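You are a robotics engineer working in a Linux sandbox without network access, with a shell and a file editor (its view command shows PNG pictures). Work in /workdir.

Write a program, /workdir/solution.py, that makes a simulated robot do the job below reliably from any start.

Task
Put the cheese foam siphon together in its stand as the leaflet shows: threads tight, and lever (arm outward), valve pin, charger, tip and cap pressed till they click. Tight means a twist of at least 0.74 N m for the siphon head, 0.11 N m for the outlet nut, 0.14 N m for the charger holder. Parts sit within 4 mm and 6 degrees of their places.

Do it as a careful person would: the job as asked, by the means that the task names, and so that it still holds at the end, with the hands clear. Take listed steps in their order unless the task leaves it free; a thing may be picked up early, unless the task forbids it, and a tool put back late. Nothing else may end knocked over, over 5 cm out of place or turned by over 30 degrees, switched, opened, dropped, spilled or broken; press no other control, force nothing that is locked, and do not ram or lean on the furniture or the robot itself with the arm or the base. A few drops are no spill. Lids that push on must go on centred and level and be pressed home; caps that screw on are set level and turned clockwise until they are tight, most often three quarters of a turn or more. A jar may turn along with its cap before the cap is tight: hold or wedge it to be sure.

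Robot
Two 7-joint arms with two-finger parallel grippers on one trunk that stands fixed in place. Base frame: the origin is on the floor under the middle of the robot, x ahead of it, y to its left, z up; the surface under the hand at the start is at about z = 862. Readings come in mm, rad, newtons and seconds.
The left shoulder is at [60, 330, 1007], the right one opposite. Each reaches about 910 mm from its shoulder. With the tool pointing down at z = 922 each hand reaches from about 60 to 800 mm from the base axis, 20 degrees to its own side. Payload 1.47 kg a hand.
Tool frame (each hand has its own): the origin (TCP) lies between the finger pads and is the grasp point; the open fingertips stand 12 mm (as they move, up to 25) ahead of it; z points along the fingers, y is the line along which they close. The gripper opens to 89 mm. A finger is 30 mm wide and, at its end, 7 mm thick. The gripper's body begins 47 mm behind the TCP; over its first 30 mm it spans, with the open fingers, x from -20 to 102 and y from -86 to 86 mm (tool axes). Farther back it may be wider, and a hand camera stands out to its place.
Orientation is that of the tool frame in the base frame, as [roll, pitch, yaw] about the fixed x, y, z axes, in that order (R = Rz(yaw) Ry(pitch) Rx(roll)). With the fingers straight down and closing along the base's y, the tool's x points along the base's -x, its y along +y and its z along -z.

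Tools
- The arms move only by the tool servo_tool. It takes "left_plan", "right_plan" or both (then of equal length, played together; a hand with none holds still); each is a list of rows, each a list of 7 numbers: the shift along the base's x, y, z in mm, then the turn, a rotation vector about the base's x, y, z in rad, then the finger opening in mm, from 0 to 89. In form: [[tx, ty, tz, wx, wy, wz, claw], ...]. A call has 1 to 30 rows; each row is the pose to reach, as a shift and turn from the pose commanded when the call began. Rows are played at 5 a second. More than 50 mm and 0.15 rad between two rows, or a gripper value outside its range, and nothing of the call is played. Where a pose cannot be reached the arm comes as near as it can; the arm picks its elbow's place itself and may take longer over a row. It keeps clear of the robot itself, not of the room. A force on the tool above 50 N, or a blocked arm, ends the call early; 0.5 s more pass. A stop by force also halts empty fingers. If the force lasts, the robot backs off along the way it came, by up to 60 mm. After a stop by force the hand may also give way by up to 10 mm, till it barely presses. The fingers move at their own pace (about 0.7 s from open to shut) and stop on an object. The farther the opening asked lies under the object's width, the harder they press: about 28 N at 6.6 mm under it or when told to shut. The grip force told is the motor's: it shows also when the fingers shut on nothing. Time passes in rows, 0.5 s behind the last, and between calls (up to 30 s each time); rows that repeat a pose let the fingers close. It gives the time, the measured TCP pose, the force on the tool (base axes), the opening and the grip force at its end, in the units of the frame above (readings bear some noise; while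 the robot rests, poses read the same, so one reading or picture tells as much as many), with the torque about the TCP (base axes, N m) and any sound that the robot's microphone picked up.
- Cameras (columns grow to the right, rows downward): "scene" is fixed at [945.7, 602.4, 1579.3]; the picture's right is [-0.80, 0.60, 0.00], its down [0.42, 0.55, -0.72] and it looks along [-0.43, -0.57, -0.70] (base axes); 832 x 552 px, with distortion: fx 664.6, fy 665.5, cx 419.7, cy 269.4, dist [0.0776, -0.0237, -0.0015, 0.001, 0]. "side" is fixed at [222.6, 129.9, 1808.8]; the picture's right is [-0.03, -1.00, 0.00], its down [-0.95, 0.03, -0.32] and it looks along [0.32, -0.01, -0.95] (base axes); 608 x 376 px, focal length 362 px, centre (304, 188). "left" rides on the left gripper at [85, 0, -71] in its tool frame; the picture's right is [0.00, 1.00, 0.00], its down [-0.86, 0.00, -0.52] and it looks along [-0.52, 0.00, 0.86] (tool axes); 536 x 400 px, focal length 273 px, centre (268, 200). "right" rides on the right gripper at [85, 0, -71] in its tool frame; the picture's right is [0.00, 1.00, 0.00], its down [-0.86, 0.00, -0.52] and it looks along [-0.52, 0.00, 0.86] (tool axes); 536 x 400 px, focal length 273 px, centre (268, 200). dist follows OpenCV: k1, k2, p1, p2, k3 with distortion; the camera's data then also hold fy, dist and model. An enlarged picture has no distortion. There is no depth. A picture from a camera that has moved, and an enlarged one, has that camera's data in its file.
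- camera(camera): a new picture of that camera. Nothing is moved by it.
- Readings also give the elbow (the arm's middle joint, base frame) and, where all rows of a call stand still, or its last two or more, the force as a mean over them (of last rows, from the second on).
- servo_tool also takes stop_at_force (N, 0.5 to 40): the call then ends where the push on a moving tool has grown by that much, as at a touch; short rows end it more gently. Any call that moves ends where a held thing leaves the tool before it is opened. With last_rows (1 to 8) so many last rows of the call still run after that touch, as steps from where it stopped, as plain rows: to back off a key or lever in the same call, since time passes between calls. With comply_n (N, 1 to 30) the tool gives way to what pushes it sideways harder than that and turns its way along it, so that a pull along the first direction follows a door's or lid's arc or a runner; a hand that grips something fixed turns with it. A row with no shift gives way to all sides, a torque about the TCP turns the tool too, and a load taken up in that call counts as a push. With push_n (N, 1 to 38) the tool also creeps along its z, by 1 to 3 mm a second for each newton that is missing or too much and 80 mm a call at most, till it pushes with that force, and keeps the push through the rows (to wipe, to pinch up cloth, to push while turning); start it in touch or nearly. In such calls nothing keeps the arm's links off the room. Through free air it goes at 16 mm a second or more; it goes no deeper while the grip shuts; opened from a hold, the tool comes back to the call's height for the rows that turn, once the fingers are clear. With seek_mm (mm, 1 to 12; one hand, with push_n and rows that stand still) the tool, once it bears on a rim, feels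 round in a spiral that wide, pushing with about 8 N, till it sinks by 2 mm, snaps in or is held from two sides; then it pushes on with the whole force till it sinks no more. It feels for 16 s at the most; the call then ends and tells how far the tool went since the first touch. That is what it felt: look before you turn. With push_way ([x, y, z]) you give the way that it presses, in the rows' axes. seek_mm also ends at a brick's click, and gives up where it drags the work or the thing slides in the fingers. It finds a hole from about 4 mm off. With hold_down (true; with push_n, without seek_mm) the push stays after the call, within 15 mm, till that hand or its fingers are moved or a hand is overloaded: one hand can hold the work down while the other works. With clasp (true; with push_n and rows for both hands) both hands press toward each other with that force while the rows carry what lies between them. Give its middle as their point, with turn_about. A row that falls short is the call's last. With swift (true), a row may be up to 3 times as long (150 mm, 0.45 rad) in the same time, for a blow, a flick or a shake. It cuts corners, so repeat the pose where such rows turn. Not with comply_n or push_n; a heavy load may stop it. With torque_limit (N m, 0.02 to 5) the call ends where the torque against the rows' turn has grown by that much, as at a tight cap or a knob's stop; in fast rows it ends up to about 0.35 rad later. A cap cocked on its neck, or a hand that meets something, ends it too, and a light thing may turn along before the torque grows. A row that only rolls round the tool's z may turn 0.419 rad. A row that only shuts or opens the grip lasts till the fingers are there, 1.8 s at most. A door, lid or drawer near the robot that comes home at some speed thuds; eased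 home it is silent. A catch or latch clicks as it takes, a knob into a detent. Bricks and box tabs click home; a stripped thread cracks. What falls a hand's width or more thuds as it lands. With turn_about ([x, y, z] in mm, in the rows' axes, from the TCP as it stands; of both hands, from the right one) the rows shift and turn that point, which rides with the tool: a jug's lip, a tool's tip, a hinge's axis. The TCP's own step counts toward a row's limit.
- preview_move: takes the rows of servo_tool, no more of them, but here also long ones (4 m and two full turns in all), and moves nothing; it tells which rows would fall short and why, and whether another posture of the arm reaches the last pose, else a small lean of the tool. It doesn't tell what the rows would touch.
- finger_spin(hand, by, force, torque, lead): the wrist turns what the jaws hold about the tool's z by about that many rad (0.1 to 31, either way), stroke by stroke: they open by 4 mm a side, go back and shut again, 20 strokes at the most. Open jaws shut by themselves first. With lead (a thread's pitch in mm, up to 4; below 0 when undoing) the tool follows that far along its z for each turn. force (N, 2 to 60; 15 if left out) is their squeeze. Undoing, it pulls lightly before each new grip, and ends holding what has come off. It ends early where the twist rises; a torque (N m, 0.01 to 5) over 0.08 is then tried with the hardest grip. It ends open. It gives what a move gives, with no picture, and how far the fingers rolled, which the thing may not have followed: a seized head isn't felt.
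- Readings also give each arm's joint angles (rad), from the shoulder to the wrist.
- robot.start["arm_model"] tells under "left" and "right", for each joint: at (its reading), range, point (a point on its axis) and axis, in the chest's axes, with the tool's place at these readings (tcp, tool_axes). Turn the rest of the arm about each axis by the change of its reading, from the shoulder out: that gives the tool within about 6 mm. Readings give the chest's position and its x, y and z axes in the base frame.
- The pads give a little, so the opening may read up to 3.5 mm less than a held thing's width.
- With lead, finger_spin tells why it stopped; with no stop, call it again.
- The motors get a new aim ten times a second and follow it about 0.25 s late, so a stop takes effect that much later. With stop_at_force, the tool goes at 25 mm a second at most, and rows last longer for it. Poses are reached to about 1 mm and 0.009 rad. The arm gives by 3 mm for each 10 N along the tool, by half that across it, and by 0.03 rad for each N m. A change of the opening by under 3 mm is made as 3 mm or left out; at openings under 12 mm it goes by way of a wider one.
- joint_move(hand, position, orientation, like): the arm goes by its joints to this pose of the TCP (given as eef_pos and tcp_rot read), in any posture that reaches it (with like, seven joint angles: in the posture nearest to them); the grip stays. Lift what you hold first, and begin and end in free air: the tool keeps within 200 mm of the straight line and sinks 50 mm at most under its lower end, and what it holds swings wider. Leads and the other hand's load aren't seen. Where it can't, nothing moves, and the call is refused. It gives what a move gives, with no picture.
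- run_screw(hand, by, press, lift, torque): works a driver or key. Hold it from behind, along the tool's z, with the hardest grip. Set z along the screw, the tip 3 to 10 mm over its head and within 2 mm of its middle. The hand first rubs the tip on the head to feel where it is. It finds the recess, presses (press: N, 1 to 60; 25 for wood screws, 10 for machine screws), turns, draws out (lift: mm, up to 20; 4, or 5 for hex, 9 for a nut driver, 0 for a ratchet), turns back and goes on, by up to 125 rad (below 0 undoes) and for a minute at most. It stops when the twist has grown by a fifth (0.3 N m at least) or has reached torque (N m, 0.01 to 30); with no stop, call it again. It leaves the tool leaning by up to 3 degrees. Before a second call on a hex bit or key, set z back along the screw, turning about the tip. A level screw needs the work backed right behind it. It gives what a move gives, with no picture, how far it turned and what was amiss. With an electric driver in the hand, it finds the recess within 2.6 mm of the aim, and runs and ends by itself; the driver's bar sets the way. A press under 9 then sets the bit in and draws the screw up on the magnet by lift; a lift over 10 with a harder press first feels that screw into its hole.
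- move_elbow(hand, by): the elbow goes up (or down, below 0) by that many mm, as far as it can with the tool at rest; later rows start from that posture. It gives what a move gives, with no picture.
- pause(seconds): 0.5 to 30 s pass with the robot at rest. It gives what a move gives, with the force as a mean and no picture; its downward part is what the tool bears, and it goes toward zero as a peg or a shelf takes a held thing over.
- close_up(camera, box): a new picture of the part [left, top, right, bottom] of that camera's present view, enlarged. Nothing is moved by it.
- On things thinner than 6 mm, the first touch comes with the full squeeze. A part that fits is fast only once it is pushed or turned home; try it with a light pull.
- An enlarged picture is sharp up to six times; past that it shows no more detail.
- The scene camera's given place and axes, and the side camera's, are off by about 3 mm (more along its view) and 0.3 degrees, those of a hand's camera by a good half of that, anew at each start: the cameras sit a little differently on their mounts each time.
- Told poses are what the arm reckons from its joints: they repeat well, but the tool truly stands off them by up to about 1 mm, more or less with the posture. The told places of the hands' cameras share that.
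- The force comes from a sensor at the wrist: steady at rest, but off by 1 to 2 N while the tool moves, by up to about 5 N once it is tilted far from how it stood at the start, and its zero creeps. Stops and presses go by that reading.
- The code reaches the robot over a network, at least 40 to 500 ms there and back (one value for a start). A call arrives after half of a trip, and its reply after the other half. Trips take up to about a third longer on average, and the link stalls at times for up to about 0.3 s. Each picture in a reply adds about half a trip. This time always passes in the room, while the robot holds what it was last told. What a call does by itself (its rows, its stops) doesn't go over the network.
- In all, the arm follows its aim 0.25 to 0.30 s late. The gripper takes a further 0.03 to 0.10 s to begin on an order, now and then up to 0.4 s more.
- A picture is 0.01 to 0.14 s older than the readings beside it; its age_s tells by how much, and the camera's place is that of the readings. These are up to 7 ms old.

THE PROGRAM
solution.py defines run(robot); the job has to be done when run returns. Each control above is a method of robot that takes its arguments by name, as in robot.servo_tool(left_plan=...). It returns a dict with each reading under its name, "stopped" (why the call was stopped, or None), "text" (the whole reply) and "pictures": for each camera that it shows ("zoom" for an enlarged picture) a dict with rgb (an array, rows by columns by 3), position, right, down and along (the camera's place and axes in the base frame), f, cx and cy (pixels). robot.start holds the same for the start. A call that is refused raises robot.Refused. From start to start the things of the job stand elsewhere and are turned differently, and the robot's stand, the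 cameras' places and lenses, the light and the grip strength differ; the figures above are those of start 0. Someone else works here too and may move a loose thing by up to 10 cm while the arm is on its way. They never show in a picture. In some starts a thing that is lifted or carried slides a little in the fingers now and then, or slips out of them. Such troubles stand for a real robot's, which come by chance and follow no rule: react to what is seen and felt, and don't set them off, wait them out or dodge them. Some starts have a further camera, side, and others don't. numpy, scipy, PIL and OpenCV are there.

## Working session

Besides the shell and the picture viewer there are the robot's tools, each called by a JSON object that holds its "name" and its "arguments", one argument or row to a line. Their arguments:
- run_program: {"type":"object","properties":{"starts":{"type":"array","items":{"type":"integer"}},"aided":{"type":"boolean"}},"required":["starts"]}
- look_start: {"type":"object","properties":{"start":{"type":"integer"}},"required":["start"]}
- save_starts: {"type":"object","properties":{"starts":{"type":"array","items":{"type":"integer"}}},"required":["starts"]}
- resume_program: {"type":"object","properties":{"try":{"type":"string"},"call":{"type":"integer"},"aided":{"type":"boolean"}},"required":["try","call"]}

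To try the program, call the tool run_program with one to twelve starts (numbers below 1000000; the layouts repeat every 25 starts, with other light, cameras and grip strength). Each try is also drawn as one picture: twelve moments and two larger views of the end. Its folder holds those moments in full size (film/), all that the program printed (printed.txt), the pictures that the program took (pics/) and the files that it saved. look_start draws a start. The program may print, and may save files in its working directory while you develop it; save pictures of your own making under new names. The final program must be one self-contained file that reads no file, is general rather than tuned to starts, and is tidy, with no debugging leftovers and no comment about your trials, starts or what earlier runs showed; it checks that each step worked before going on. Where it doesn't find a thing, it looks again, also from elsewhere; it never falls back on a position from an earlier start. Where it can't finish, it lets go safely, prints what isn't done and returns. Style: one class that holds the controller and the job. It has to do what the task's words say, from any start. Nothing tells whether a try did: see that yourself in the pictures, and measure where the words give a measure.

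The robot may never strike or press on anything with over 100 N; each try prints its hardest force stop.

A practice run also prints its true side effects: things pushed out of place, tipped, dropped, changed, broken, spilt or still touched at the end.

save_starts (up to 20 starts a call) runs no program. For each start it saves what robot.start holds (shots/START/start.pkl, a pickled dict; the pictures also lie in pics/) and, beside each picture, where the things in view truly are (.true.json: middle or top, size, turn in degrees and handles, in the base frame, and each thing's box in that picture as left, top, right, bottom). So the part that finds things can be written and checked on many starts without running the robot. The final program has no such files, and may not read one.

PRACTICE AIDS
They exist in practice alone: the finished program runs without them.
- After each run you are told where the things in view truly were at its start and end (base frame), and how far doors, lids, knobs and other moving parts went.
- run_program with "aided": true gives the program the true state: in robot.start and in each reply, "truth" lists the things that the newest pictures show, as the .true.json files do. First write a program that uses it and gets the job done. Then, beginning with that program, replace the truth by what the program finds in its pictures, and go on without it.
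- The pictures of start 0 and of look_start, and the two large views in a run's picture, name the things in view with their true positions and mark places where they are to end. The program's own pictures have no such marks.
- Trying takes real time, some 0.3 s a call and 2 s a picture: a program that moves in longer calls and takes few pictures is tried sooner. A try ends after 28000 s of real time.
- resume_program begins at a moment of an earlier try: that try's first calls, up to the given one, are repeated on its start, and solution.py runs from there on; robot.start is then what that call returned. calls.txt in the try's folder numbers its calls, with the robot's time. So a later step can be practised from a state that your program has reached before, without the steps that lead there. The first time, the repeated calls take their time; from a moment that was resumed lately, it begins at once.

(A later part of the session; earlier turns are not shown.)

```bash
cd /workdir && cat src/4_fit.py src/3_see.py
```

```text
    # ------------------------------------------------------------------ fitting shapes to pictures

    @staticmethod
    def pieces(name):
        return [(profile, shift(foot) @ turn(Y, lean))
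                for profile, foot, lean in COMPOUNDS.get(name, [(name, (0, 0, 0), 0)])]

    def skin(self, name):
        """Samples all over a thing: (place, tangent, both sides' normals), length, crease or not, and colour."""
        if ("skin", name) in self.cache:
            return self.cache["skin", name]
        step = max(self.extent(name)[1] / 14, 1.0)
        facet = turn(Z, np.pi / FACETS)[:3, :3]
        samples = []
        for profile, local in self.pieces(name):
            corners = np.array([(r, 0, z) for r, z, _ in PROFILES[profile]], float)
            colours = [colour for _, _, colour in PROFILES[profile][:-1]]
            sides = np.diff(corners, axis=0)
            normals = unit(np.cross(Y, sides))
            section = []
            for i, (corner, side, normal) in enumerate(zip(corners, sides, normals)):
                count = int(np.ceil(size(side) / step))
                section += [((corner + side * (k + 0.5) / count, unit(side), facet @ normal, normal @ facet),
                             size(side) / count, False, colours[i] or "") for k in range(count)]
                crease = dot(normals[i - 1], normal) < 0.85 or colours[i - 1] != colours[i]
                section.append(((corner, Y, normals[i - 1], normal), 2 * np.pi * corner[0] / FACETS, crease, ""))
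            for spin in local @ turn(Z, circle(FACETS)):
                samples += [(np.dot(frame, spin[:3, :3].T) + np.outer((1, 0, 0, 0), place(spin)), *rest)
                            for frame, *rest in section if rest[0] > 0]
        for low, high, colour in BOXES.get(name, []):
            middle, half = np.add(high, low) / 2, np.subtract(high, low) / 2
            for (way, one, two), a, b in itertools.product(((X, Y, Z), (Y, Z, X), (Z, X, Y)), (1, -1), (1, -1)):
                for along in np.arange(step / 4 - half @ way, half @ way, step / 2):
                    spot = middle + along * way + half * a * one
                    samples += [((spot + half * b * two, way, a * one, b * two), step / 2, True, ""),
                                ((spot + half * b * two * 0.6, way, a * one, a * one), step / 2, False, colour)]
        self.cache["skin", name] = [np.array(column) for column in zip(*samples)]
        return self.cache["skin", name]

    def extent(self, name):
        """A thing's middle, in its own frame, and how far it reaches from there."""
        if ("extent", name) not in self.cache:
            balls = self.balls(name)
            middle = ((balls[:, :3] - balls[:, 3:]).min(0) + (balls[:, :3] + balls[:, 3:]).max(0)) / 2
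            middle = np.where(abs(middle) < 2, 0, middle)
            self.cache["extent", name] = middle, (size(balls[:, :3] - middle) + balls[:, 3]).max()
        return self.cache["extent", name]

    def hidden(self, points, eye, things):
        """Whether one of the things (name: pose) stands between each point and the eye."""
        covered = np.zeros(len(points), bool)
        for name, pose in things.items():
            middle, reach = self.extent(name)
            behind = points + unit(points - eye) * reach
            if not self.balls_cut(behind, eye, np.array([(*carry(pose, middle), reach + 4)])).any():
                continue
            for low, high, _ in BOXES.get(name, []):
                covered |= boxes_cut(carry(inverse(pose), points), carry(inverse(pose), eye), np.array([(low, high)]))
            for profile, local in self.pieces(name):
                into = inverse(pose @ local)
                covered |= profile_cut(carry(into, points), carry(into, eye), PROFILES[profile])
        return covered

    def outline(self, name, pose, eye):
        """The thing's edges as seen from the eye, in its own frame: places, tangents, normals and weights."""
        frames, lengths, creases, _ = self.skin(name)
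        eye = carry(inverse(pose), eye)
        facing = dot(frames[:, 2:], eye - frames[:, :1]) > 0
        rim = facing[:, 0] != facing[:, 1]
        chosen = np.flatnonzero(rim | (facing[:, 0] & creases))
        normals = unit(frames[:, 2] + frames[:, 3])
        chosen = chosen[~self.hidden(frames[chosen, 0] + 0.2 * normals[chosen], eye, {name: np.eye(4)})]
        return frames[chosen, 0], frames[chosen, 1], normals[chosen], (lengths * (0.4 + 0.6 * rim))[chosen]

    @staticmethod
    def slopes(view):
        """Per pixel: how steeply the colour changes (1 is a faint edge), and the doubled direction of that."""
        if "slopes" not in view:
            shade = np.log(view["rgb"].astype(np.float32) + 15)
            light = shade.mean(2, keepdims=True)
            layers = np.dstack([cv2.GaussianBlur(light, (0, 0), 0.9), 2 * cv2.GaussianBlur(shade - light, (0, 0), 1.5)])
            across, down = (cv2.Sobel(layers, -1, *order, scale=1 / 8) for order in ((1, 0), (0, 1)))
            xx, yy, xy = dot(across, across), dot(down, down), dot(across, down)
            steep = np.sqrt(xx + yy) + 1e-6
            faint = 0.008 + 2 * np.median(steep)
            view["slopes"] = np.dstack([steep / faint, (xx - yy) / steep ** 2, 2 * xy / steep ** 2])
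        return view["slopes"]

    def edges_near(self, view, pixels, normals, span):
        """The clearest edges along each normal: how many pixels off they lie, and how clear they are (0 to 1)."""
        steps = np.arange(-span, span + 1)
        slopes = self.sample(self.slopes(view), pixels[:, None] + steps[:, None] * normals[:, None])
        steep = slopes[..., 0]
        before, here, after = steep[:, :-2], steep[:, 1:-1], steep[:, 2:]
        aligned = dot(slopes[:, 1:-1, 1:], heading(2 * bearing(normals))[:, None, :2])
        clarity = (here > before) * (here >= after) * here ** 2 / (here ** 2 + 1) * np.clip(2.5 * aligned - 1.3, 0, 1)
        offsets = steps[1:-1] + 0.5 * (before - after) / np.minimum(before + after - 2 * here, -1e-3)
        best = np.argsort(-clarity * (1 - 0.4 * abs(steps[1:-1]) / span), 1)[:, :6]
        return np.take_along_axis(offsets, best, 1), np.take_along_axis(clarity, best, 1)

    def levers(self, view, points, normals, pivot):
        """How many pixels the points go along their normals for a shift and for a turn about the pivot."""
        pull = np.stack([dot(self.project(view, points + 0.01 * way) - self.project(view, points), normals)
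                         for way in (X, Y, Z)], -1) / 0.01
        return np.c_[pull, np.cross(points - pivot, pull)]

    def match(self, view, edges_at, pose, middle, spread):
        """Move a shape onto the view's edges, within the spread; returns a sighting or None."""
        total, sighting, start = np.zeros(6), None, pose
        for share, tries in ((1.0, 40), (0.3, 16), (0.0, 1)):
            own, tangents, weights = edges_at(pose)
            if len(own) < 15:
                return None
            points, weights = carry(pose, own), weights / weights.sum()
            pixels = self.project(view, points)
            normals = unit(self.project(view, carry(pose, own + 0.01 * tangents)) - pixels)[:, ::-1] * (1, -1)
            levers = self.levers(view, points, normals, carry(pose, middle)) @ spread
            fine = max(0.2 * view["focal"] / size(points.mean(0) - place(view["pose"])), 1.0)
            play = share * np.sqrt(weights @ dot(levers, levers))
            offsets, clarity = self.edges_near(view, pixels, normals, int(min(2.5 * play + 4 * fine + 2, 110)))
            moves = share * np.random.default_rng(0).normal(size=(tries, 6)) * (np.arange(tries) > 0)[:, None]
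            for width in np.geomspace(max(0.35 * play, 1.5 * fine), fine, 8):
                misses = offsets - (moves @ levers.T)[..., None]
                trust = clarity / (1 + (misses / width) ** 2) ** 2
                nearest = trust.argmax(-1)[..., None]
                trust, misses = (np.take_along_axis(a, nearest, -1)[..., 0] for a in (trust, misses))
                targets = dot(pixels, normals) + moves @ levers.T + misses
                weighted = levers.T * (30 * weights * trust / width ** 2)[:, None]
                moves += np.linalg.solve(weighted @ levers + np.eye(6),
                                         weighted @ misses[..., None] - (total + moves)[..., None])[..., 0]
            best = np.argmax(trust @ weights - 0.004 * dot(total + moves, total + moves))
            total += moves[best]
            pose = displaced(start, middle, spread @ total)
            facing = weights * (heading(circle(16))[:, :2] @ normals.T) ** 2
            sighting = {"view": view, "pose": pose, "points": own, "normals": normals, "targets": targets[best],
                        "weights": 30 * weights * trust[best] / fine ** 2, "score": trust[best] @ weights,
                        "weakest": (facing @ trust[best] / facing.sum(1)).min()}
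        return sighting

    def sight(self, view, group, spread):
        """Find a rigid group of things (name: pose) in the view; the sighting tells the pose of the first."""
        first, pose = next(iter(group.items()))
        within = {name: inverse(pose) @ own for name, own in group.items()}
        others = {name: own for name, own in self.scene().items() if name not in group}
        eye = place(view["pose"])
        lengths = []

        def edges_at(guess):
            found, things = [], {name: guess @ local for name, local in within.items()}
            for name, local in within.items():
                points, tangents, normals, weights = self.outline(name, things[name], eye)
                outside = carry(things[name], points + 0.3 * normals)
                rest = {other: own for other, own in {**others, **things}.items() if other != name}
                seen = self.in_sight(view, outside) & ~self.hidden(outside, eye, rest)
                found.append((carry(local, points), tangents @ local[:3, :3].T, weights, seen))
            points, tangents, weights, seen = (np.concatenate(column) for column in zip(*found))
            lengths.append((weights[seen].sum(), weights.sum()))
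            return points[seen], tangents[seen], weights[seen]

        sighting = self.match(view, edges_at, pose, self.extent(first)[0], spread)
        return dict(sighting or {"score": 0.0, "weakest": 0.0, "pose": pose}, name=first, length=lengths[-1][0],
                    shown=lengths[-1][0] / lengths[-1][1])

    def scene(self):
        """The poses of all things, those in the hands included."""
        carried = {load[0]: self.tool(hand) @ load[1] for hand, load in self.held.items() if load}
        return {**self.poses, **carried}

    def middle(self, name, pose=None):
        return carry(self.poses[name] if pose is None else pose, self.extent(name)[0])

    def bottom(self, name, pose):
        return carry(pose, self.skin(name)[0][:, 0])[:, 2].min()

    # ------------------------------------------------------------------ pictures

    @staticmethod
    def camera_pose(picture):
        pose = shift(picture["position"])
        pose[:3, :3] = np.c_[picture["right"], picture["down"], picture["along"]]
        return pose

    def develop(self, camera, picture):
        """Make a view of a picture: its undistorted colours, its true pose and where the hands stood."""
        rgb, pose = picture["rgb"], self.camera_pose(picture)
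        focal, centre = picture["f"], np.array([picture["cx"], picture["cy"]]) - 0.5
        if "dist" in picture:
            ideal = np.array([[focal, 0, centre[0]], [0, focal, centre[1]], [0, 0, 1]])
            real = ideal.copy()
            real[1, 1] = picture.get("fy", focal)
            rgb = cv2.undistort(rgb, real, np.array(picture["dist"], float), None, ideal)
        if camera in HANDS:
            pose = shift(self.tool(camera)[:3, :3] @ self.mount_error[camera]) @ pose
        return {"camera": camera, "rgb": rgb, "pose": pose, "focal": focal, "centre": centre,
                "hands": {hand: self.stance(hand) for hand in HANDS}}

    def shoot(self, camera, point=None, radius=None):
        """A new view from the camera: its whole picture, or enlarged round a point."""
        if point is None:
            return self.develop(camera, self.command("camera", camera=camera)["pictures"][camera])
        lens = self.lenses[camera]
        pose = self.tool(camera) @ self.mount[camera] if camera in HANDS else self.camera_pose(lens)
        local = carry(inverse(pose), point)
        whole = np.array(lens["rgb"].shape[1::-1])
        half = whole * np.clip(lens["f"] * radius * size(local) / local[2] ** 2 / whole[1], 1 / 12, 0.49)
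        middle = np.clip(lens["f"] * local[:2] / local[2] + (lens["cx"], lens["cy"]), half, whole - half)
        box = [int(round(v)) for v in np.r_[middle - half, middle + half]]
        return self.develop(camera, self.command("close_up", camera=camera, box=box)["pictures"]["zoom"])

    def scan(self, camera):
        """A new view of the camera's whole picture, twice as fine."""
        height, width = (count // 2 for count in self.lenses[camera]["rgb"].shape[:2])
        tiles = [[self.command("close_up", camera=camera, box=[x, y, x + width, y + height])["pictures"]["zoom"]
                  for x in (0, width)] for y in (0, height)]
        rgb = np.vstack([np.hstack([tile["rgb"] for tile in row]) for row in tiles])
        view = self.develop(camera, dict(tiles[0][0], rgb=rgb))
        if camera not in self.mat_colour:
            spots = self.mat_spots(6, -15)
            colours = self.sample(rgb, self.project(view, spots[self.in_sight(view, spots)])[None])
            self.mat_colour[camera] = np.median(colours[0], 0).astype(np.float32)
        return view

    def mat_spots(self, step, beyond):
        """Points all over the mat, and so far beyond its edge."""
        x, y = grid(*(np.arange(-half, half, step) for half in MAT_HALF + beyond))
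        spots = carry(self.mat, np.c_[x, y, 0 * x])
        return np.c_[spots[:, :2], self.floor(spots)]

    @staticmethod
    def project(view, points):
        local = (points - place(view["pose"])) @ view["pose"][:3, :3]
        return view["focal"] * local[..., :2] / np.maximum(local[..., 2:], 1) + view["centre"]

    @staticmethod
    def sample(image, pixels):
        return cv2.remap(image, pixels.astype(np.float32), None, cv2.INTER_LINEAR)

    def in_sight(self, view, points):
        """Whether the points lie inside the picture and are not hidden by a hand or an arm."""
        pixels = self.project(view, points)
        seen = ((pixels > 2) & (pixels < np.array(view["rgb"].shape[1::-1]) - 3)).all(-1)
        for hand, stance in view["hands"].items():
            seen &= ~self.hand_cut(points, place(view["pose"]), stance, hand == view["camera"])
        return seen

    def stance(self, hand):
        return self.tool(hand), self.opening(hand), np.c_[self.arm_balls(hand, self.joints(hand))[1:]]

    def hand_cut(self, points, eye, stance, fingers_only=False):
        """Whether the line from each point to the eye passes through a hand or its arm."""
        tool, opening, arm = stance
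        boxes = hand_boxes(opening)[:4 if fingers_only else None]
        cut = [boxes_cut(carry(inverse(tool), points) * mirror, carry(inverse(tool), eye) * mirror, boxes)
               for mirror in ((1, 1, 1), (1, -1, 1))]
        return np.any(cut if fingers_only else cut + [self.balls_cut(points, eye, arm)], 0)

    @staticmethod
    def balls_cut(points, eye, balls):
        """Whether the line from each point to the eye passes through one of the balls."""
        middles = balls[:, :3] - eye
        along = unit(points - eye) @ middles.T
        return ((dot(middles, middles) - along ** 2 < balls[:, 3] ** 2) & (along > 0)
                & (along < size(points - eye)[:, None])).any(1)

    def aim(self, hand, point, azimuth, elevation, distance, roll, rise):
        """Tool poses whose camera sees the point from that side, by rise above the picture's middle."""
        eyes = point + np.asarray(distance)[..., None] * heading(azimuth, elevation)
        return (shift(eyes) @ turn(Z, azimuth + np.pi / 2) @ turn(X, -np.pi / 2 - elevation) @ turn(Z, roll)
                @ turn(X, -rise) @ inverse(self.mount[hand]))

    def find_mat(self, views):
        """Lay the mat's rectangle over what is green in the views; its x points away from the robot."""
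        step, count = 4.0, 300
        x, y = np.meshgrid(np.arange(count) * step, (np.arange(count) - count / 2) * step)
        points = np.stack([x, y, np.full_like(x, MAT_Z)], -1)
        votes = np.zeros(x.shape, np.float32)
        for view in views:
            shade = np.log(cv2.GaussianBlur(view["rgb"], (0, 0), 1.5).astype(np.float32) + 12)
            green = shade @ np.float32([-0.5, 1, -0.5])
            green = self.sample(((green > 0.05) & (green < 0.3)).astype(np.float32), self.project(view, points))
            votes += (green - 0.35) * self.in_sight(view, points.reshape(-1, 3)).reshape(x.shape)
        best, sides = [], tuple(int(v) | 1 for v in 2 * MAT_HALF / step)
        for degrees in range(-90, 90):
            spin = cv2.getRotationMatrix2D((count / 2, count / 2), degrees, 1)
            cover = cv2.blur(cv2.warpAffine(votes, spin, (count, count)), sides)
            _, score, _, spot = cv2.minMaxLoc(cover)
            best.append((score, degrees, *(cv2.invertAffineTransform(spin) @ (*spot, 1))))
        score, degrees, column, row = max(best)
        self.mat = shift(column * step, (row - count / 2) * step, MAT_Z) @ turn(Z, np.radians(degrees))
        return score > 0.3

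    def overlook(self, hand, point, height=380):
        """Hold the hand's camera high over the point; tells whether it got there."""
        azimuth, elevation, roll, rise = grid(circle(12), (1.55, 1.35, 1.15, 0.95), circle(12), (0.05, 0.2))
        self.set_jaws(hand, 89)
        return self.reach(hand, self.aim(hand, point, azimuth, elevation, height, roll, rise),
                          5 * (1.55 - elevation) + 2 * rise, room=20) is not None
```

```bash
cd /workdir && cat src/0_head.py; cat dev/hook.py; cat dev/e7.py; cat dev/seq.py
```

```text
"""Puts the cheese foam siphon together in its stand.

Units are mm, rad and newtons. A pose is a 4 x 4 matrix, in the base frame unless said otherwise.
A part's own frame has its origin in the middle of its foot, with z up as it sits in the siphon.
"""
import heapq
import itertools
import operator
import re

import cv2
import numpy as np
from scipy.spatial.distance import cdist
from scipy.spatial.transform import Rotation

X, Y, Z = np.eye(3)
HANDS = ("left", "right")
OTHER = {"left": "right", "right": "left"}
WORTH, SCORE = operator.itemgetter("worth"), operator.itemgetter("score")

# The arm's links with all joints at zero; the left arm counts every other joint the other way round.
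UPPER_ARM = np.array([52.5, 0, 293.0])
FOREARM = np.array([-77.5, 0, 342.5])
WRIST = np.array([-76.0, 0, 246.8])
JOINT_SIGNS = {"left": np.array([-1, 1, -1, 1, -1, 1, -1]), "right": np.ones(7)}
JOINT_SPARE = np.array([(0.1, -0.1), (0.1, -0.1), (0.1, -0.1), (0.9, -0.3), (0.1, -0.1), (0.6, -0.4), (0.1, -0.1)])

MAT_Z = 862.0
TABLE_Z = 850.0
MAT_HALF = np.array([187.5, 330.0])
LEAFLET_LEAN = 0.52
STAND_RADIUS = 60
FINGER_WIDTH = 30

# Turned shapes: (radius, height, colour of the face that begins there), from the foot's middle outward.
PROFILES = {
    "stand": [(0, 0, "steel"), (59.7, 0, "steel"), (59.7, 7.1, "steel"), (58.6, 8.9, "steel"), (36.6, 8.9, "steel"),
              (36.6, 38, "steel"), (33.6, 38, "steel"), (32.2, 36.4, "steel"), (32.2, 9.5, "steel"), (0, 9.5, None)],
    "bottle": [(0, 0, None), (25, 0, None), (30.85, 4.8, "mirror"), (30.85, 112.4, None), (21.85, 128.3, None),
               (21.85, 145.2, "steel"), (18.75, 145.2, "hollow"), (18.75, 20, "steel"), (0, 20, None)],
    "sieve": [(0, 0, None), (15, 0, "white"), (17.6, 3, "white"), (17.6, 14, "white"), (21.5, 14, "white"),
              (21.5, 18, "white"), (15, 18, "steel"), (15, 3.1, "steel"), (0, 3.1, None)],
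    "gasket": [(10.4, 0, "red"), (13, 0, "red"), (14.5, 1.5, "red"), (14.5, 6, "red"), (21.4, 6, "red"),
               (21.4, 10, "red"), (10.4, 10, "red"), (10.4, 0, None)],
    "head": [(0, 15, "steel"), (22.5, 15, "steel"), (22.5, 0, "steel"), (28.8, 0, "steel"), (29.05, 4.2, "black"),
             (29.05, 23.9, "steel"), (28.95, 28.9, "steel"), (26.93, 32, "steel"), (0, 32, None)],
    "outlet": [(0, 0, None), (7.95, 0, "steel"), (7.95, 11.4, "steel"), (7.45, 11.9, "steel"), (5.3, 11.9, "steel"),
               (4.5, 11.2, "steel"), (4.5, 0, "steel"), (0, 0, None)],
    "inlet": [(0, 0, None), (9.85, 0, "steel"), (9.85, 11.4, "steel"), (9.27, 11.9, "steel"), (5.6, 11.9, "steel"),
              (4.8, 11.2, "steel"), (4.8, 0, "steel"), (0, 0, None)],
    "peg": [(0, 0, None), (3, 0, "steel"), (3, 6, "steel"), (2, 7, "steel"), (0, 7, None)],
    "lever": [(0, 8, "black"), (3.9, 8, "black"), (3.9, 0, "black"), (7, 0, "black"), (7, 9.1, "black"),
              (6, 10.1, "black"), (0, 10.1, None)],
    "stub": [(0, 0, "black"), (4, 0, "black"), (4, 6.5, None)],
    "bend": [(4, 0, "black"), (4, 3, None)],
    "arm": [(0, 0, "black"), (4, 0, "black"), (4, 19, None)],
    "pin": [(0, 0, "brass"), (2.8, 0, "brass"), (3.85, 1, "brass"), (3.85, 4, None), (3.85, 5.9, "brass"),
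            (3.85, 24.1, None), (3.85, 26, "brass"), (3.85, 29, "brass"), (2.8, 30, "brass"), (0, 30, None)],
    "nut": [(0, 33, "black"), (8.9, 33, "black"), (8.9, 0, "black"), (11.6, 0, "black"), (11.6, 34.1, "black"),
            (10.6, 36, "black"), (4.8, 36, "black"), (4.8, 43, "black"), (3.8, 44, "black"), (0, 44, None)],
    "charger": [(0, 0, "blue"), (3.1, 0, "blue"), (4.1, 0.9, "blue"), (4.1, 12.7, "blue"), (7.8, 20, "blue"),
                (8.9, 25, "blue"), (8.9, 56.8, "blue"), (6.8, 62.9, "blue"), (0, 65.2, None)],
    "holder": [(0, 70, "black"), (11.5, 70, "black"), (11.5, 0, "steel"), (13.5, 0, "steel"),
               (13.5, 44.1, "black"), (13.8, 72, "steel"), (13.3, 74.3, "steel"), (11, 77, "steel"), (0, 77, None)],
    "tip": [(0, 8, None), (5.3, 8, None), (5.3, 0.8, None), (6.1, 0, "white"), (9.5, 0, "white"), (9.5, 16, "white"),
            (6, 22, "white"), (5, 31, "white"), (4, 33, "white"), (0, 33, None)],
    "cap": [(0, 10, None), (5.8, 10, None), (5.8, 0, "yellow"), (9, 0, "yellow"), (9, 15, "yellow"),
            (7, 18, "yellow"), (0, 18, None)],
    "siphon": [(0, 0, None), (60, 0, None), (60, 9, None), (31, 9, None), (31, 250, None), (0, 250, None)],
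    "post": [(0, 0, None), (7.5, 0, "blue"), (7.5, 19, "blue"), (3, 19, "blue"), (3, 27, "blue"), (0, 27, None)],
}
OUTLET = np.array([-17.0, 0, 32])
INLET = np.array([15.0, 0, 32])
PEG = np.array([-3.0, -21, 32])
ARM_END = np.array([28.1, 0, -18.1])
ARM_SLANT = -0.335
OFF_THE_ARM = np.array([5.3, 0, -15.1])

# Things that are more than one turned shape: (profile, where its foot is, its turn about y).
COMPOUNDS = {
    "head": [("head", (0, 0, 0), 0), ("outlet", OUTLET, 0), ("inlet", INLET, 0), ("peg", PEG, 0)],
    "bosses": [("outlet", OUTLET, 0), ("inlet", INLET, 0), ("peg", PEG, 0)],
    "lever": [("lever", (0, 0, 0), 0), ("stub", (8.5, 0, 6), 1.66), ("bend", (20.2, 0, 3.2), -0.96),
              ("arm", ARM_END, ARM_SLANT)],
    "tower": [("stand", (0, 0, 0), 0), ("bottle", (0, 0, 8), 0)],
    "block": [("post", (60, 6, 4), 0)],
    "leaflet": [],
}
# Square shapes: (lowest corner, highest corner, colour).
BOXES = {
    "block": [((-85, -29, 0), (85, 29, 4), "blue"), ((-85, -16, 4), (25, 28, 14), "blue")],
    "leaflet": [((0, -210, 1), (3, 210, 305), "paper")],
}
# Colours against the mat's, as logarithms of lightness, green and warmth: (usual value, usual spread).
SHADES = np.float32([(1 / 3, 1 / 3, 1 / 3), (-0.5, 1, -0.5), (1, 0, -1)])
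COLOURS = {
    "steel": ((-0.5, -0.10, 0.0), (2.0, 0.06, 0.2)), "white": ((0.3, -0.09, 0.04), (1.0, 0.055, 0.15)),
    "black": ((-1.6, -0.07, -0.02), (1.0, 0.075, 0.25)), "red": ((-0.7, -0.56, 1.08), (1.5, 0.35, 0.7)),
    "brass": ((-0.8, 0.28, 1.05), (1.5, 0.35, 0.75)), "yellow": ((-0.4, 0.38, 1.4), (1.5, 0.45, 0.9)),
    "blue": ((-0.7, -0.08, -0.8), (1.5, 0.25, 0.5)), "paper": ((0.2, -0.07, 0.08), (1.2, 0.1, 0.25)),
    "mirror": ((-0.5, -0.10, 0.0), (2.0, 0.07, 0.2)), "hollow": ((-1.4, -0.06, 0.0), (1.1, 0.1, 0.25)),
}
# The edges of these things show less clearly than those of the others.
FAINT = ("stand", "tower", "bottle", "head", "pin", "nut", "holder", "block", "leaflet")
# Where a camera looks over the mat from: (along the mat's x, to the hand's own side, height).
OVERLOOKS = ((0, 165, 380), (110, 230, 320), (-100, 230, 320), (110, 0, 320), (-100, 0, 320))
SURE, LIKELY, POSSIBLE = 0.8, 0.64, 0.44
SHOWN = 0.25
FACETS = 48
STANDING = ("stand", "bottle", "sieve", "gasket", "head", "cap", "block", "tower")
REVERSIBLE = ("sieve", "gasket")
PARTS = ("stand", "bottle", "sieve", "gasket", "head", "lever", "pin", "nut", "charger", "holder", "tip", "cap")
SEARCH_ORDER = ("stand", "block", "bottle", "head", "sieve", "gasket", "holder", "charger", "cap", "pin", "nut", "tip",
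                "lever")

# Where a part is taken: (height of the spot on its axis, width there, how far the fingertips reach past the spot,
# how far the spot may lie off the pads' middle, the height that has to stay bare to set the part in).
# With no bare height, the lying part is taken by its two ends, only to be laid elsewhere.
# The second handle of a reversible part serves when it is upside down.
HANDLES = {
    "stand": [(26, 73.4, 11, 4, 10)], "bottle": [(85, 61.7, 12, 6, 45), (138, 43.7, 7, 7, 45)],
    "sieve": [(16, 43, 5, 9, 0), (12, 43, 8, 12, 99)], "gasket": [(8, 43, 5, 9, 99), (4, 43, 8, 12, 99)],
    "head": [(16, 58, 11, 4, -2)],
    "lever": [(5, 8, 4, 10, -99), (14, 8, 4, 7, 99), (5, 10.1, 6, 7, None), (23.3, 46.7, 5, 5, None),
              (5, 10.1, 4, 7, None), (5, 10.1, 4, 7, None)],
    "pin": [(22, 7.7, 4, 8, 13.3), (15, 30, 4, 7, None)], "nut": [(26, 23.2, 8, 7, 13.5), (22, 44, 8, 7, None)],
    "charger": [(46, 17.8, 8, 7, 22), (28, 17.8, 8, 7, 22), (32.6, 65.2, 8, 7, None)],
    "holder": [(56, 27.4, 9, 7, 40), (28, 27.4, 9, 7, 40), (38.5, 77, 9, 7, None)],
    "tip": [(10.5, 19, 7, 7, 1.2), (16.5, 33, 7, 7, None)], "cap": [(10, 18, 6, 7, -4)],
}
# The axes of the lever's handles (arm twice, ring, end to end, the ring's two sides): (foot, turn about y).
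LEVER_AXES = [(ARM_END, ARM_SLANT), (ARM_END, ARM_SLANT), ((0, 0, 0), 0), ((31.9, 0, -16.8), -0.983),
              ((0, 6, 0), 0), ((0, -6, 0), 0)]
WIDTHS = {name: handles[0][1] for name, handles in HANDLES.items()}
# Where a part goes: (the part that bears it, its place and turn on that, how deep the two engage).
SEATS = {
    "bottle": ("stand", 8 * Z, 0, 30), "sieve": ("bottle", 131 * Z, 0, 14), "gasket": ("sieve", 12 * Z, 0, 6),
    "head": ("bottle", 133 * Z, 0, 19), "lever": ("head", PEG, -np.pi / 2, 7), "pin": ("head", OUTLET, 0, 12),
    "nut": ("head", OUTLET, 0, 30), "charger": ("head", INLET, 0, 12), "holder": ("head", INLET, 0, 65),
    "tip": ("nut", 36 * Z, 0, 8), "cap": ("tip", 23 * Z, 0, 10),
}
# Taken across, the soft gasket has to be squashed this far. It is set in by its wall instead, and so stays round.
SQUASHED = {"gasket": 28}
WALL_RADIUS, WALL_WIDTH, WALL_DIP = 15.4, 12.0, 4.5
# Parts that are let go over their seat: (the height aimed at, the height from which they drop in).
LEFT_AT = {"sieve": (3.5, 10), "gasket": (3, 5.3)}
CLICKING = ("lever", "pin", "charger", "tip", "cap")
EASY_REACH = 520
EASY_PICK = 6.0
STROKE = -3.6
CROWN = {"gasket": -3, "head": 14, "nut": 20, "holder": 54}
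TIGHT = {"head": 0.74, "nut": 0.11, "holder": 0.14}


def unit(v):
    return v / (np.linalg.norm(v, axis=-1, keepdims=True) + 1e-12)


def dot(a, b):
    return np.sum(a * b, axis=-1)


def size(v):
    return np.linalg.norm(v, axis=-1)


def heading(azimuth, elevation=0.0):
    azimuth, elevation = np.broadcast_arrays(azimuth, elevation)
    return np.stack([np.cos(azimuth) * np.cos(elevation), np.sin(azimuth) * np.cos(elevation), np.sin(elevation)], -1)


def bearing(v):
    return np.arctan2(v[..., 1], v[..., 0])


def wrap(angle):
    return (angle + np.pi) % (2 * np.pi) - np.pi


def circle(count):
    return np.arange(count) * 2 * np.pi / count


def grid(*axes):
    return [a.ravel() for a in np.meshgrid(*axes, indexing="ij")]


def evenly(weights, count):
    """Indices of so many samples, spread by their weights."""
    shares = np.sort(np.arange(count) * 0.618034 % 1)
    return np.searchsorted(np.cumsum(weights), shares * weights.sum())[:count * (len(weights) > 0)]


def shift(*v):
    """The pose(s) of a plain shift, given as one vector or as x, y and z."""
    v = np.asarray(v[0]) if len(v) == 1 else np.stack(np.broadcast_arrays(*v), -1)
    pose = np.tile(np.eye(4), v.shape[:-1] + (1, 1))
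    pose[..., :3, 3] = v
    return pose


def turn(axis, angle=1.0):
    """The pose(s) of a plain turn by the rotation vector axis * angle."""
    vector = np.asarray(angle, float)[..., None] * axis
    pose = np.tile(np.eye(4), vector.shape[:-1] + (1, 1))
    pose[..., :3, :3] = Rotation.from_rotvec(vector.reshape(-1, 3)).as_matrix().reshape(vector.shape + (3,))
    return pose


def inverse(pose):
    return np.linalg.inv(pose)


def place(pose):
    return pose[..., :3, 3]


def axis(pose, i=2):
    return pose[..., :3, i]


def carry(pose, points):
    """Points given in the pose's frame, in the frame around it."""
    return points @ np.swapaxes(pose[..., :3, :3], -1, -2) + (place(pose)[..., None, :] if np.ndim(points) > 1
                                                             else place(pose))


def twist(start, end):
    """The rotation vector that turns one pose's axes into another's."""
    return Rotation.from_matrix((end @ inverse(start))[:3, :3]).as_rotvec()


def angles(pose):
    """Roll, pitch and yaw of a pose."""
    yaw = bearing(axis(pose, 0))
    rest = turn(Z, -yaw) @ pose
    return [float(np.arctan2(-rest[1, 2], rest[1, 1])), float(np.arctan2(-rest[2, 0], rest[0, 0])), float(yaw)]


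def tip_ahead(opening):
    """How far the fingertips stand ahead of the TCP at this opening."""
    return np.sqrt(55.0 ** 2 - (opening / 2 - 9) ** 2) - 30.0


def lifted(tool):
    """The tool's pose once it has lifted what it has gripped."""
    return shift(60 * unit(2 * Z - axis(tool))) @ tool


def upside_down(name, within):
    """Whether a part with this pose in the tool frame is gripped from its foot."""
    return name in REVERSIBLE and within[2, 2] > 0.8


def merit(sighting):
    return sighting["worth"] - sighting["doubt"]


def hand_boxes(opening):
    """Boxes round the half of the hand on the tool's +y side, as (lowest corner, highest corner)."""
    y, z = opening / 2, tip_ahead(opening)
    return np.array([
        [(-15.5, y, z - 38), (15.5, y + 6.5, z)], [(-8.5, y, z - 45), (8.5, y + 13, z - 11.5)],
        [(-14, y + 1, z - 52), (14, y + 22, z - 38)], [(-14, y + 2, z - 75), (14, y + 38, z - 52)],
        [(-12, 0, -98), (12, y + 46, -48)], [(-26, 0, -82), (26, 57, -44)], [(-42, 0, -165), (42, 62, -78)],
        [(-62, 0, -124), (-35, 22, -74)], [(67, 0, -106), (114, 17, -55)], [(38, 0, -135), (85, 10, -80)]])


def box_distance(points, boxes):
    """Signed distance of each point (rows) to each box (columns)."""
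    gap = np.maximum(boxes[:, 0] - points[:, None], points[:, None] - boxes[:, 1])
    return size(np.maximum(gap, 0)) + np.minimum(gap.max(-1), 0)


def box_corners(boxes):
    return np.array([corner for box in boxes for corner in itertools.product(*zip(box[0], box[1]))], float)


def boxes_cut(points, eye, boxes):
    """Whether the line from each point to the eye passes through one of the boxes."""
    way = (eye - points + 1e-9)[:, None, None]
    reach = (boxes - points[:, None, None]) / way
    enter, leave = reach.min(2).max(-1), reach.max(2).min(-1)
    return (np.maximum(enter, 0.002) < np.minimum(leave, 1)).any(1)


def profile_cut(points, eye, profile):
    """Whether the line from each point to the eye passes through a face of the turned shape."""
    corners = np.array([corner[:2] for corner in profile], float)
    sides = np.diff(corners, axis=0)
    outward, upward = (unit(sides)[:, ::-1] * (1, -1)).T
    start, way = points[:, None], unit(eye - points)[:, None]
    level = outward * corners[:-1, 0] + upward * (corners[:-1, 1] - start[..., 2])
    a = outward ** 2 * dot(way[..., :2], way[..., :2]) - (upward * way[..., 2]) ** 2 + 1e-12
    b = outward ** 2 * dot(start[..., :2], way[..., :2]) + upward * way[..., 2] * level
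    c = outward ** 2 * dot(start[..., :2], start[..., :2]) - level ** 2
    far = (np.multiply.outer((1, -1), np.sqrt(np.maximum(b ** 2 - a * c, 0))) - b) / a
    hits = start + far[..., None] * way
    off = np.stack([size(hits[..., :2]), hits[..., 2]], -1) - corners[:-1]
    on_face = size(off - np.clip(dot(off, sides) / dot(sides, sides), 0, 1)[..., None] * sides) < 0.01
    return (on_face & (far > 0)).any((0, 2))


def displaced(pose, middle, change):
    """The pose after a shift (first three numbers) and a turn (last three) about a point of its own."""
    pivot = carry(pose, middle)
    return shift(pivot + change[:3]) @ turn(change[3:]) @ shift(-pivot) @ pose



import time, pickle, traceback, sys
np.set_printoptions(precision=2,suppress=True,linewidth=170)
def truth_pose(n,t):
    c=np.array(t['centre'],float); a=np.radians(t['yaw']); H=t['size'][2]
    if n=='leaflet': return shift(c[0],c[1],850)@turn(Z,a+np.pi/2)@shift(-95.5,0,0)@turn(Y,LEAFLET_LEAN)
    if t['tilt']<30 and n!='lever': return shift(c-H/2*Z)@turn(Z,a)
    if n=='lever': return shift(c)@turn(Z,a-np.radians(22.5)+np.pi)@turn(X,-np.pi/2)@shift(-12.7,0,5)
    a+={'nut':-np.pi/2,'pin':-np.pi/2,'charger':np.pi}.get(n,0)
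    return shift(c)@turn(Z,a)@turn(Y,np.pi/2)@shift(0,0,-H/2)
class Dev(SiphonAssembler):
    verbose=False
    def __init__(s,robot):
        s.truth={}; s.snaps={}; s.n=0; s.calls=0; s.tag=''; s.t0=time.time(); s.tcall=0
        super().__init__(robot); s.jot(robot.start)
    def jot(s,r):
        for t in r.get('truth') or []:
            n=t['name'].split()[-1]; o=s.truth.get(n); s.truth[n]=t
            if o and n in getattr(s,'poses',{}) and size(np.subtract(o['centre'],t['centre']))>6 and size(s.middle(n)-t['centre'])>7: print('   MOVED',n,o['centre'],t['centre'],'tilt',t['tilt'],'call',s.calls)
    def tr(s,*names):
        for n in names:
            t=s.truth.get(n)
            if t: print('      truth',n,t['centre'],'yaw',t['yaw'],'tilt',t['tilt'],t['foot_top_z'])
    def snap(s):
        d={k:v for k,v in s.__dict__.items() if k not in('robot','state','cache','lenses','snaps')}
        d['lenses']={c:dict(p,rgb=p['rgb'].shape) for c,p in s.lenses.items()}
        d['state']={k:v for k,v in s.state.items() if k.startswith(HANDS)}
        s.snaps[s.calls]=pickle.dumps(d)
    @classmethod
    def resumed(c,robot):
        import base64,zlib
        s=c.__new__(c); s.__dict__.update(pickle.loads(zlib.decompress(base64.b64decode(SNAP))))
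        for p in s.lenses.values(): p['rgb']=np.zeros(p['rgb'],np.uint8)
        s.robot=robot; s.state=dict(robot.start); s.cache={}; s.snaps={}; s.t0=time.time(); s.tcall=0; s.jot(robot.start)
        return s
    def peek(s,*names):
        s.command('camera',camera='scene'); s.tr(*names)
    def measure(s,name,pose,spread,views):
        p=SEATS[name][0]; b=s.poses[p]; s.sc=[]; q,score=super().measure(name,pose,spread,views); sc=np.reshape(s.sc,(-1,2))[-len(views):]
        print('   measure',name,[v['id'] for v in views],'score %.2f'%np.sort(sc,0)[-2:].mean(0).min(),'part moved',s.middle(name,q)-s.middle(name,pose),twist(pose,q),'siphon moved',place(s.poses[p]-b),twist(b,s.poses[p])[2:],'offset',*s.offset(name,q),s.err(name,q),s.err(p,s.poses[p]),*sc.T)
        return q,score
    sc=[]
    def sight(s,*a):
        g=super().sight(*a); s.sc=s.sc[-20:]+[g['score']]; return g
    def gather(s,hand,name,*a):
        s.tag='set'+name; return super().gather(hand,name,*a)
    def command(s,control,**k):
        s.snap(); t=time.time(); s.calls+=1
        try: r=super().command(control,**k)
        except s.robot.Refused as e:
            print('#%d REFUSED'%s.calls,control,k.get('hand'),np.array(k.get('position',0)),e); s.calls-=1; raise
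        s.jot(r); s.tcall+=time.time()-t
        if control in('camera','close_up'):
            if 'heard' in r['text']: print('#%d'%s.calls,control,re.findall('heard.*',r['text']))
            return r
        h=k.get('hand') or ('left' if 'left_plan' in k else 'right')
        extra=[l[:230] for l in r['text'].split('\n') if not l.startswith(('clock','chest','left_','right_','left joints allow','right joints allow'))]
        f=sys._getframe(1); who=[]
        while f and len(who)<3:
            if f.f_code.co_name not in('nudge','slide','swing','<genexpr>','reach','command','wrapper'): who.append(f.f_code.co_name)
            f=f.f_back
        o={a:(round(b,2) if isinstance(b,float) else b) for a,b in k.items() if not a.endswith('plan') and a not in('like','position','orientation','hand','push_way','turn_about')}
        if control=='joint_move':
            d=abs(s.joints(h)-k['like']).max()
            print('#%d t%.0f %s %s jm'%(s.calls,r['clock'],'<'.join(who[:2]),h[0]),np.array(k['position']).round(),'q',s.joints(h).round(1),'DEV %.2f'%d if d>0.25 else '',*extra)
        else:
            F=lambda v,d=1:','.join('%g'%(round(float(x),d)+0) for x in v)
            row=k[h+'_plan'][-1] if control=='servo_tool' else None
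            print('#%d t%.0f %s %s'%(s.calls,r['clock'],'<'.join(who[:2]),h[0]),'%s r%.2f c%.0f'%(F(row[:3]),size(np.array(row[3:6])),row[6]) if row else control,*['%s=%s'%(a[:4],b) for a,b in o.items()],'->',F(r[h+'_eef_pos']),'F',F(r[h+'_contact_force']),'M',F(r[h+'_ft_torque'],2),'w%g g%.0f'%(r[h+'_gripper_width'],r[h+'_grasp_force']),'(%.0fs)'%(time.time()-t),*[e.replace('the force on the tool changed by as much as was asked','touch').replace("; the commanded pose now lies on the row's line, as far along as the tool got",'') for e in extra])
        return r
    def develop(s,camera,picture):
        v=super().develop(camera,picture); s.n+=1; v['id']=s.n
        d=dict(v,truth=dict(s.truth),poses=dict(s.poses),held=dict(s.held),mat=s.mat,built=list(s.built),mount_error=dict(s.mount_error),mat_colour=dict(s.mat_colour))
        d['rgb']=cv2.imencode('.png',v['rgb'])[1]
        pickle.dump(d,open('v%03d_%s_%s.pkl'%(s.n,camera,s.tag),'wb'))
        return v
    def err(s,n,pose):
        t=s.truth.get(n)
        if not t: return ''
        c=carry(pose,np.array([12.3,0,-5.3]) if n=='lever' else np.array([0,0,162.]) if n=='leaflet' else t['size'][2]/2*Z)
        return 'err %s tilt %.0f/%d'%((c-t['centre']).round(1),np.degrees(np.arccos(np.clip(pose[2,2],-1,1))),t['tilt'])
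    def note(s,g,n):
        ok=super().note(g,n)
        if 'pose' not in g: print('   NOT seen',g); return ok
        print('   seen' if ok else '   NOT seen',g['name'],'v%s'%g.get('view',{}).get('id'),'worth %.2f score %.2f shown %.2f'%(g['worth'],g['score'],g['shown']),s.middle(g['name'],g['pose']).round(1),s.err(g['name'],g['pose']))
        return ok
    def close_look(s,c,n,p):
        s.tag=n; return super().close_look(c,n,p)
    def scan(s,c):
        s.tag='scan'; return super().scan(c)
for _m in 'work move_stand point_lever install relay put_down fetch pick line_up lower set_in screw press sits hunt calibrate turn_siphon examine plan_pick steady crown turn_over'.split():
    def wrapper(s,*a,_m=_m):
        if _m in('install','relay'): print('=====' if _m=='install' else '~~~~~',a[0],'call',s.calls,'real %.0f'%(time.time()-s.t0))
        n=a[0] if a and isinstance(a[0],str) else ''
        if n in HANDS and s.held[n]: n=s.held[n][0]
        try: r=getattr(SiphonAssembler,_m)(s,*a)
        except Exception:
            if _m=='work': traceback.print_exc(file=sys.stdout)
            raise
        if _m=='work': return
        if _m!='plan_pick' or sys._getframe(1).f_code.co_name!='put_down': print('  >',_m,n,bool(r) if isinstance(r,dict) else r,'FAILED' if not r else '',s.mount_error[n] if _m=='calibrate' else '')
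        if _m in('lower','sits','press','put_down'): s.peek(n)
        return r
    setattr(Dev,_m,wrapper)
def finish(s):
    s.snap(); pickle.dump(s.snaps,open('snaps.pkl','wb'))
    import resource; print('real %.0f s, in calls %.0f s, cpu %.0f s, pictures %d, %d MB'%(time.time()-s.t0,s.tcall,time.process_time(),s.n,resource.getrusage(0).ru_maxrss/1000)); print(' '*2400)
def run(robot):
    s=Dev.resumed(robot) if 'SNAP' in globals() else Dev(robot)
    try:
        if s.done:
            s.done+=itertools.takewhile(s.install,PARTS[len(s.done):]); s.withdraw(); print(s.done)
        else: s.run()
        s.peek(*PARTS)
    except Exception: traceback.print_exc(file=sys.stdout)
    finish(s)
import glob,json,numpy as np,os,sys
r,a,b=sys.argv[1],int(sys.argv[2]),int(sys.argv[3])
fs=iter(sorted(glob.glob('/workdir/runs/%s/pics/*_zoom.json'%r),key=lambda f:int(os.path.basename(f).split('_')[0]))); out=[]; last=None
for l in open('/workdir/runs/%s/calls.txt'%r):
    c=l.split(); n=int(c[0]); f=next(fs,None) if c[3]=='close_up' else None
    if not a<=n<=b: continue
    if f:
        j=json.load(open(f)); p=np.array(j['position'])
        d=np.array(j['along'])+np.array(j['right'])*(268-j['cx'])/j['f']+np.array(j['down'])*(200-j['cy'])/j['f']; q=p+d*(870-p[2])/d[2]
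        if last is None or abs(p-last).max()>1: out.append('\n#%d %ds cam(%d,%d,%d)'%(n,float(c[1]),*p))
        last=p; out.append('.' if j['f']<560 else ' p%s>(%d,%d) '%(os.path.basename(f).split('_')[0],*q[:2]))
    else: out.append({'servo_tool':'S','joint_move':'J'}.get(c[3],c[3])+('!' if len(c)>4 else ''))
print(''.join(out))
```

```bash
cd /workdir && python dev/seq.py 083_start292 318 470; echo; echo ------; python dev/seq.py 083_start297 195 377
```

```text
JJ
#320 652s cam(565,-80,1150) p364>(295,-78) SJ
#323 659s cam(777,-12,1030) p367>(821,60) SSSSSSSJ
#332 675s cam(815,60,1102) p377>(819,59) SJJ
#336 683s cam(730,139,988) p381>(820,64) SSSSSSSJJ
#346 701s cam(819,64,1102) p392>(824,62) J
#348 710s cam(706,150,1242)....SJJ
#355 718s cam(472,-79,1242)....
#359 725s cam(706,149,1242) p405>(323,7) 
#360 725s cam(472,-79,1242) p406>(442,-122) 
#361 726s cam(706,149,1242) p407>(832,37)  p408>(326,15)  p409>(347,23)  p410>(349,5) 
#365 738s cam(472,-79,1242) p411>(577,-309) 
#366 738s cam(706,149,1242) p413>(777,-114)  p414>(779,454) 
#368 740s cam(472,-79,1242) p415>(599,-345)  p416>(739,-157)  p417>(578,-275) 
#371 772s cam(706,149,1242) p418>(372,27)  p419>(330,10)  p420>(705,361)  p421>(335,19)  p422>(616,225) 
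#376 775s cam(472,-79,1242) p423>(513,135) JJJ
#380 782s cam(615,215,1119) p428>(611,219) J
#382 788s cam(820,90,1095) p430>(845,47) J
#384 795s cam(816,120,1181)....J
#389 800s cam(500,-196,1182)....
#393 806s cam(816,120,1181) p441>(530,12)  p442>(539,25)  p443>(533,11)  p444>(845,49)  p445>(833,36)  p446>(531,11)  p447>(773,442)  p449>(775,443) 
#401 822s cam(500,-196,1182) p450>(221,-144) 
#402 822s cam(816,120,1181) p451>(886,-59)  p452>(755,414) 
#404 824s cam(500,-196,1182) p453>(230,-120) 
#405 854s cam(816,120,1181) p454>(532,11)  p455>(534,16)  p456>(540,15)  p457>(534,9)  p458>(570,38) 
#410 857s cam(500,-196,1182) p459>(353,-108) 
#411 888s cam(816,120,1181) p460>(774,441)  p462>(899,69)  p463>(773,442) 
#414 890s cam(500,-196,1182) p464>(537,-292) 
#415 891s cam(816,120,1181) p465>(774,436) 
#416 891s cam(500,-196,1182) p466>(237,-119) JJ
#419 897s cam(565,13,1109) p469>(560,17) J
#421 901s cam(793,44,1095) p471>(844,45) J
#423 906s cam(679,265,1182)....JJ
#429 912s cam(354,-50,1182).... p483>(228,-61)  p484>(429,-202)  p485>(465,-139) 
#436 919s cam(678,265,1182) p486>(530,140)  p487>(590,236)  p488>(606,208)  p489>(717,400) 
#440 928s cam(354,-50,1182) p490>(462,-354)  p491>(236,-103) 
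#442 929s cam(678,265,1182) p492>(723,433) 
#443 930s cam(354,-50,1182) p493>(462,-355) 
#444 931s cam(678,265,1182) p494>(700,421)  p495>(604,223)  p497>(525,136) 
#447 963s cam(354,-50,1182) p498>(431,-201)  p499>(441,-204)  p500>(555,-169)  p501>(444,-225)  p502>(461,-353)  p503>(462,-355)  p504>(462,-357)  p505>(237,-100)  p506>(441,-296) 
#456 999s cam(678,265,1182) p507>(894,215) JJJ
#460 1006s cam(601,211,1120) p511>(599,215) J
#462 1011s cam(660,-34,1182).... p518>(774,255)  p519>(767,249)  p520>(356,15)  p521>(344,9)  p522>(773,253) 

------
J
#196 327s cam(669,136,1240)....JJ
#202 331s cam(444,-104,1242)....
#206 334s cam(669,136,1241) p240>(436,-159)  p241>(434,-162)  p242>(754,287) 
#209 335s cam(444,-105,1242) p243>(354,-53)  p244>(407,-27)  p245>(531,-34) 
#212 339s cam(669,136,1241) p246>(758,288)  p247>(771,306)  p248>(742,-155) 
#215 341s cam(444,-105,1242) p249>(559,-302)  p250>(696,-200)  p251>(229,-243) 
#218 353s cam(669,136,1241) p252>(754,280)  p254>(436,-159)  p255>(440,-154)  p256>(479,-122)  p257>(454,-132) 
#223 355s cam(444,-105,1242) p258>(422,-312) JJJ
#227 361s cam(430,-307,1147) p262>(427,-305) JJ
#230 365s cam(788,95,1182)....J
#235 367s cam(465,-235,1182)....
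#239 369s cam(787,96,1182) p274>(531,-4)  p275>(536,-2) 
#241 369s cam(465,-235,1182) p276>(422,55)  p277>(422,58) 
#243 370s cam(787,96,1182) p278>(527,-6) 
#244 370s cam(465,-235,1182) p279>(354,-48) 
#245 373s cam(787,96,1182) p280>(770,-135)  p282>(715,-109) 
#247 374s cam(465,-235,1182) p283>(298,-236) 
#248 375s cam(787,96,1182) p284>(718,-114) 
#249 375s cam(465,-235,1182) p285>(528,-417)  p286>(266,-195) 
#251 383s cam(787,96,1182) p287>(529,-5) 
#252 383s cam(465,-235,1182) p288>(388,-53) 
#253 384s cam(787,96,1182) p289>(541,0)  p290>(532,-4) 
#255 385s cam(465,-235,1182) p291>(423,52)  p292>(357,-49)  p293>(571,-279)  p295>(266,-200)  p296>(522,-424)  p297>(573,-309) 
#261 400s cam(787,96,1182) p298>(867,27)  p299>(716,-108) JJJJ
#267 409s cam(399,-56,1148) p304>(400,-61) JJ
#270 414s cam(651,246,1181)....J
#275 416s cam(323,-77,1182)....
#279 418s cam(651,248,1182) p316>(460,18)  p317>(457,14)  p318>(756,283) 
#282 419s cam(323,-77,1182) p319>(331,-28)  p321>(341,13) 
#284 420s cam(651,248,1182) p322>(535,16)  p323>(761,285) 
#286 422s cam(323,-77,1182) p324>(544,-266)  p325>(541,-258)  p326>(543,-265) 
#289 424s cam(651,248,1182) p327>(793,221) 
#290 424s cam(323,-77,1182) p328>(356,-279) 
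#291 431s cam(651,248,1182) p329>(755,285)  p330>(462,20)  p331>(456,12) 
#294 433s cam(323,-77,1182) p332>(483,-239) 
#295 438s cam(651,248,1182) p333>(761,285) 
#296 439s cam(323,-77,1182) p334>(544,-266)  p335>(247,-192)  p336>(546,-269) 
#299 440s cam(651,248,1182) p337>(693,371) 
#300 440s cam(323,-77,1182) p338>(364,-275) JJJ
#304 445s cam(487,-215,1147) p343>(489,-219) JJJ
#308 451s cam(627,-61,1181).
#309 452s cam(627,-59,1181)... p351>(365,-166)  p352>(586,204)  p353>(369,-164)  p354>(586,209)  p355>(362,-166)  p356>(633,14)  p357>(557,-276)  p358>(757,-150)  p359>(557,-280)  p360>(558,-285)  p361>(857,44)  p362>(777,-116)  p363>(371,-163)  p364>(370,-164)  p365>(586,202)  p366>(595,158)  p367>(424,-50)  p368>(586,206)  p369>(559,-280)  p371>(579,-265)  p372>(552,-272)  p373>(585,-289)  p374>(645,-196)  p375>(622,-219) J
#337 473s cam(604,140,1150) p377>(598,140) J
#339 475s cam(488,86,1182).... p383>(295,-147)  p384>(404,-16)  p385>(361,13)  p386>(385,10)  p387>(536,-22)  p388>(533,-45)  p389>(294,-149)  p390>(298,-144)  p391>(296,-147)  p392>(293,-150)  p393>(619,-121)  p394>(295,-148)  p395>(294,-149)  p396>(406,-28)  p397>(382,8)  p398>(311,-138)  p399>(299,-143)  p400>(332,-124)  p401>(297,-145)  p402>(299,-143) JJJJ
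#367 497s cam(403,-21,1143) p408>(410,-21) JJJJ
#372 509s cam(393,101,1149) p413>(345,-167) JJ
#375 513s cam(222,-21,1117) p416>(626,-23) JJ
```

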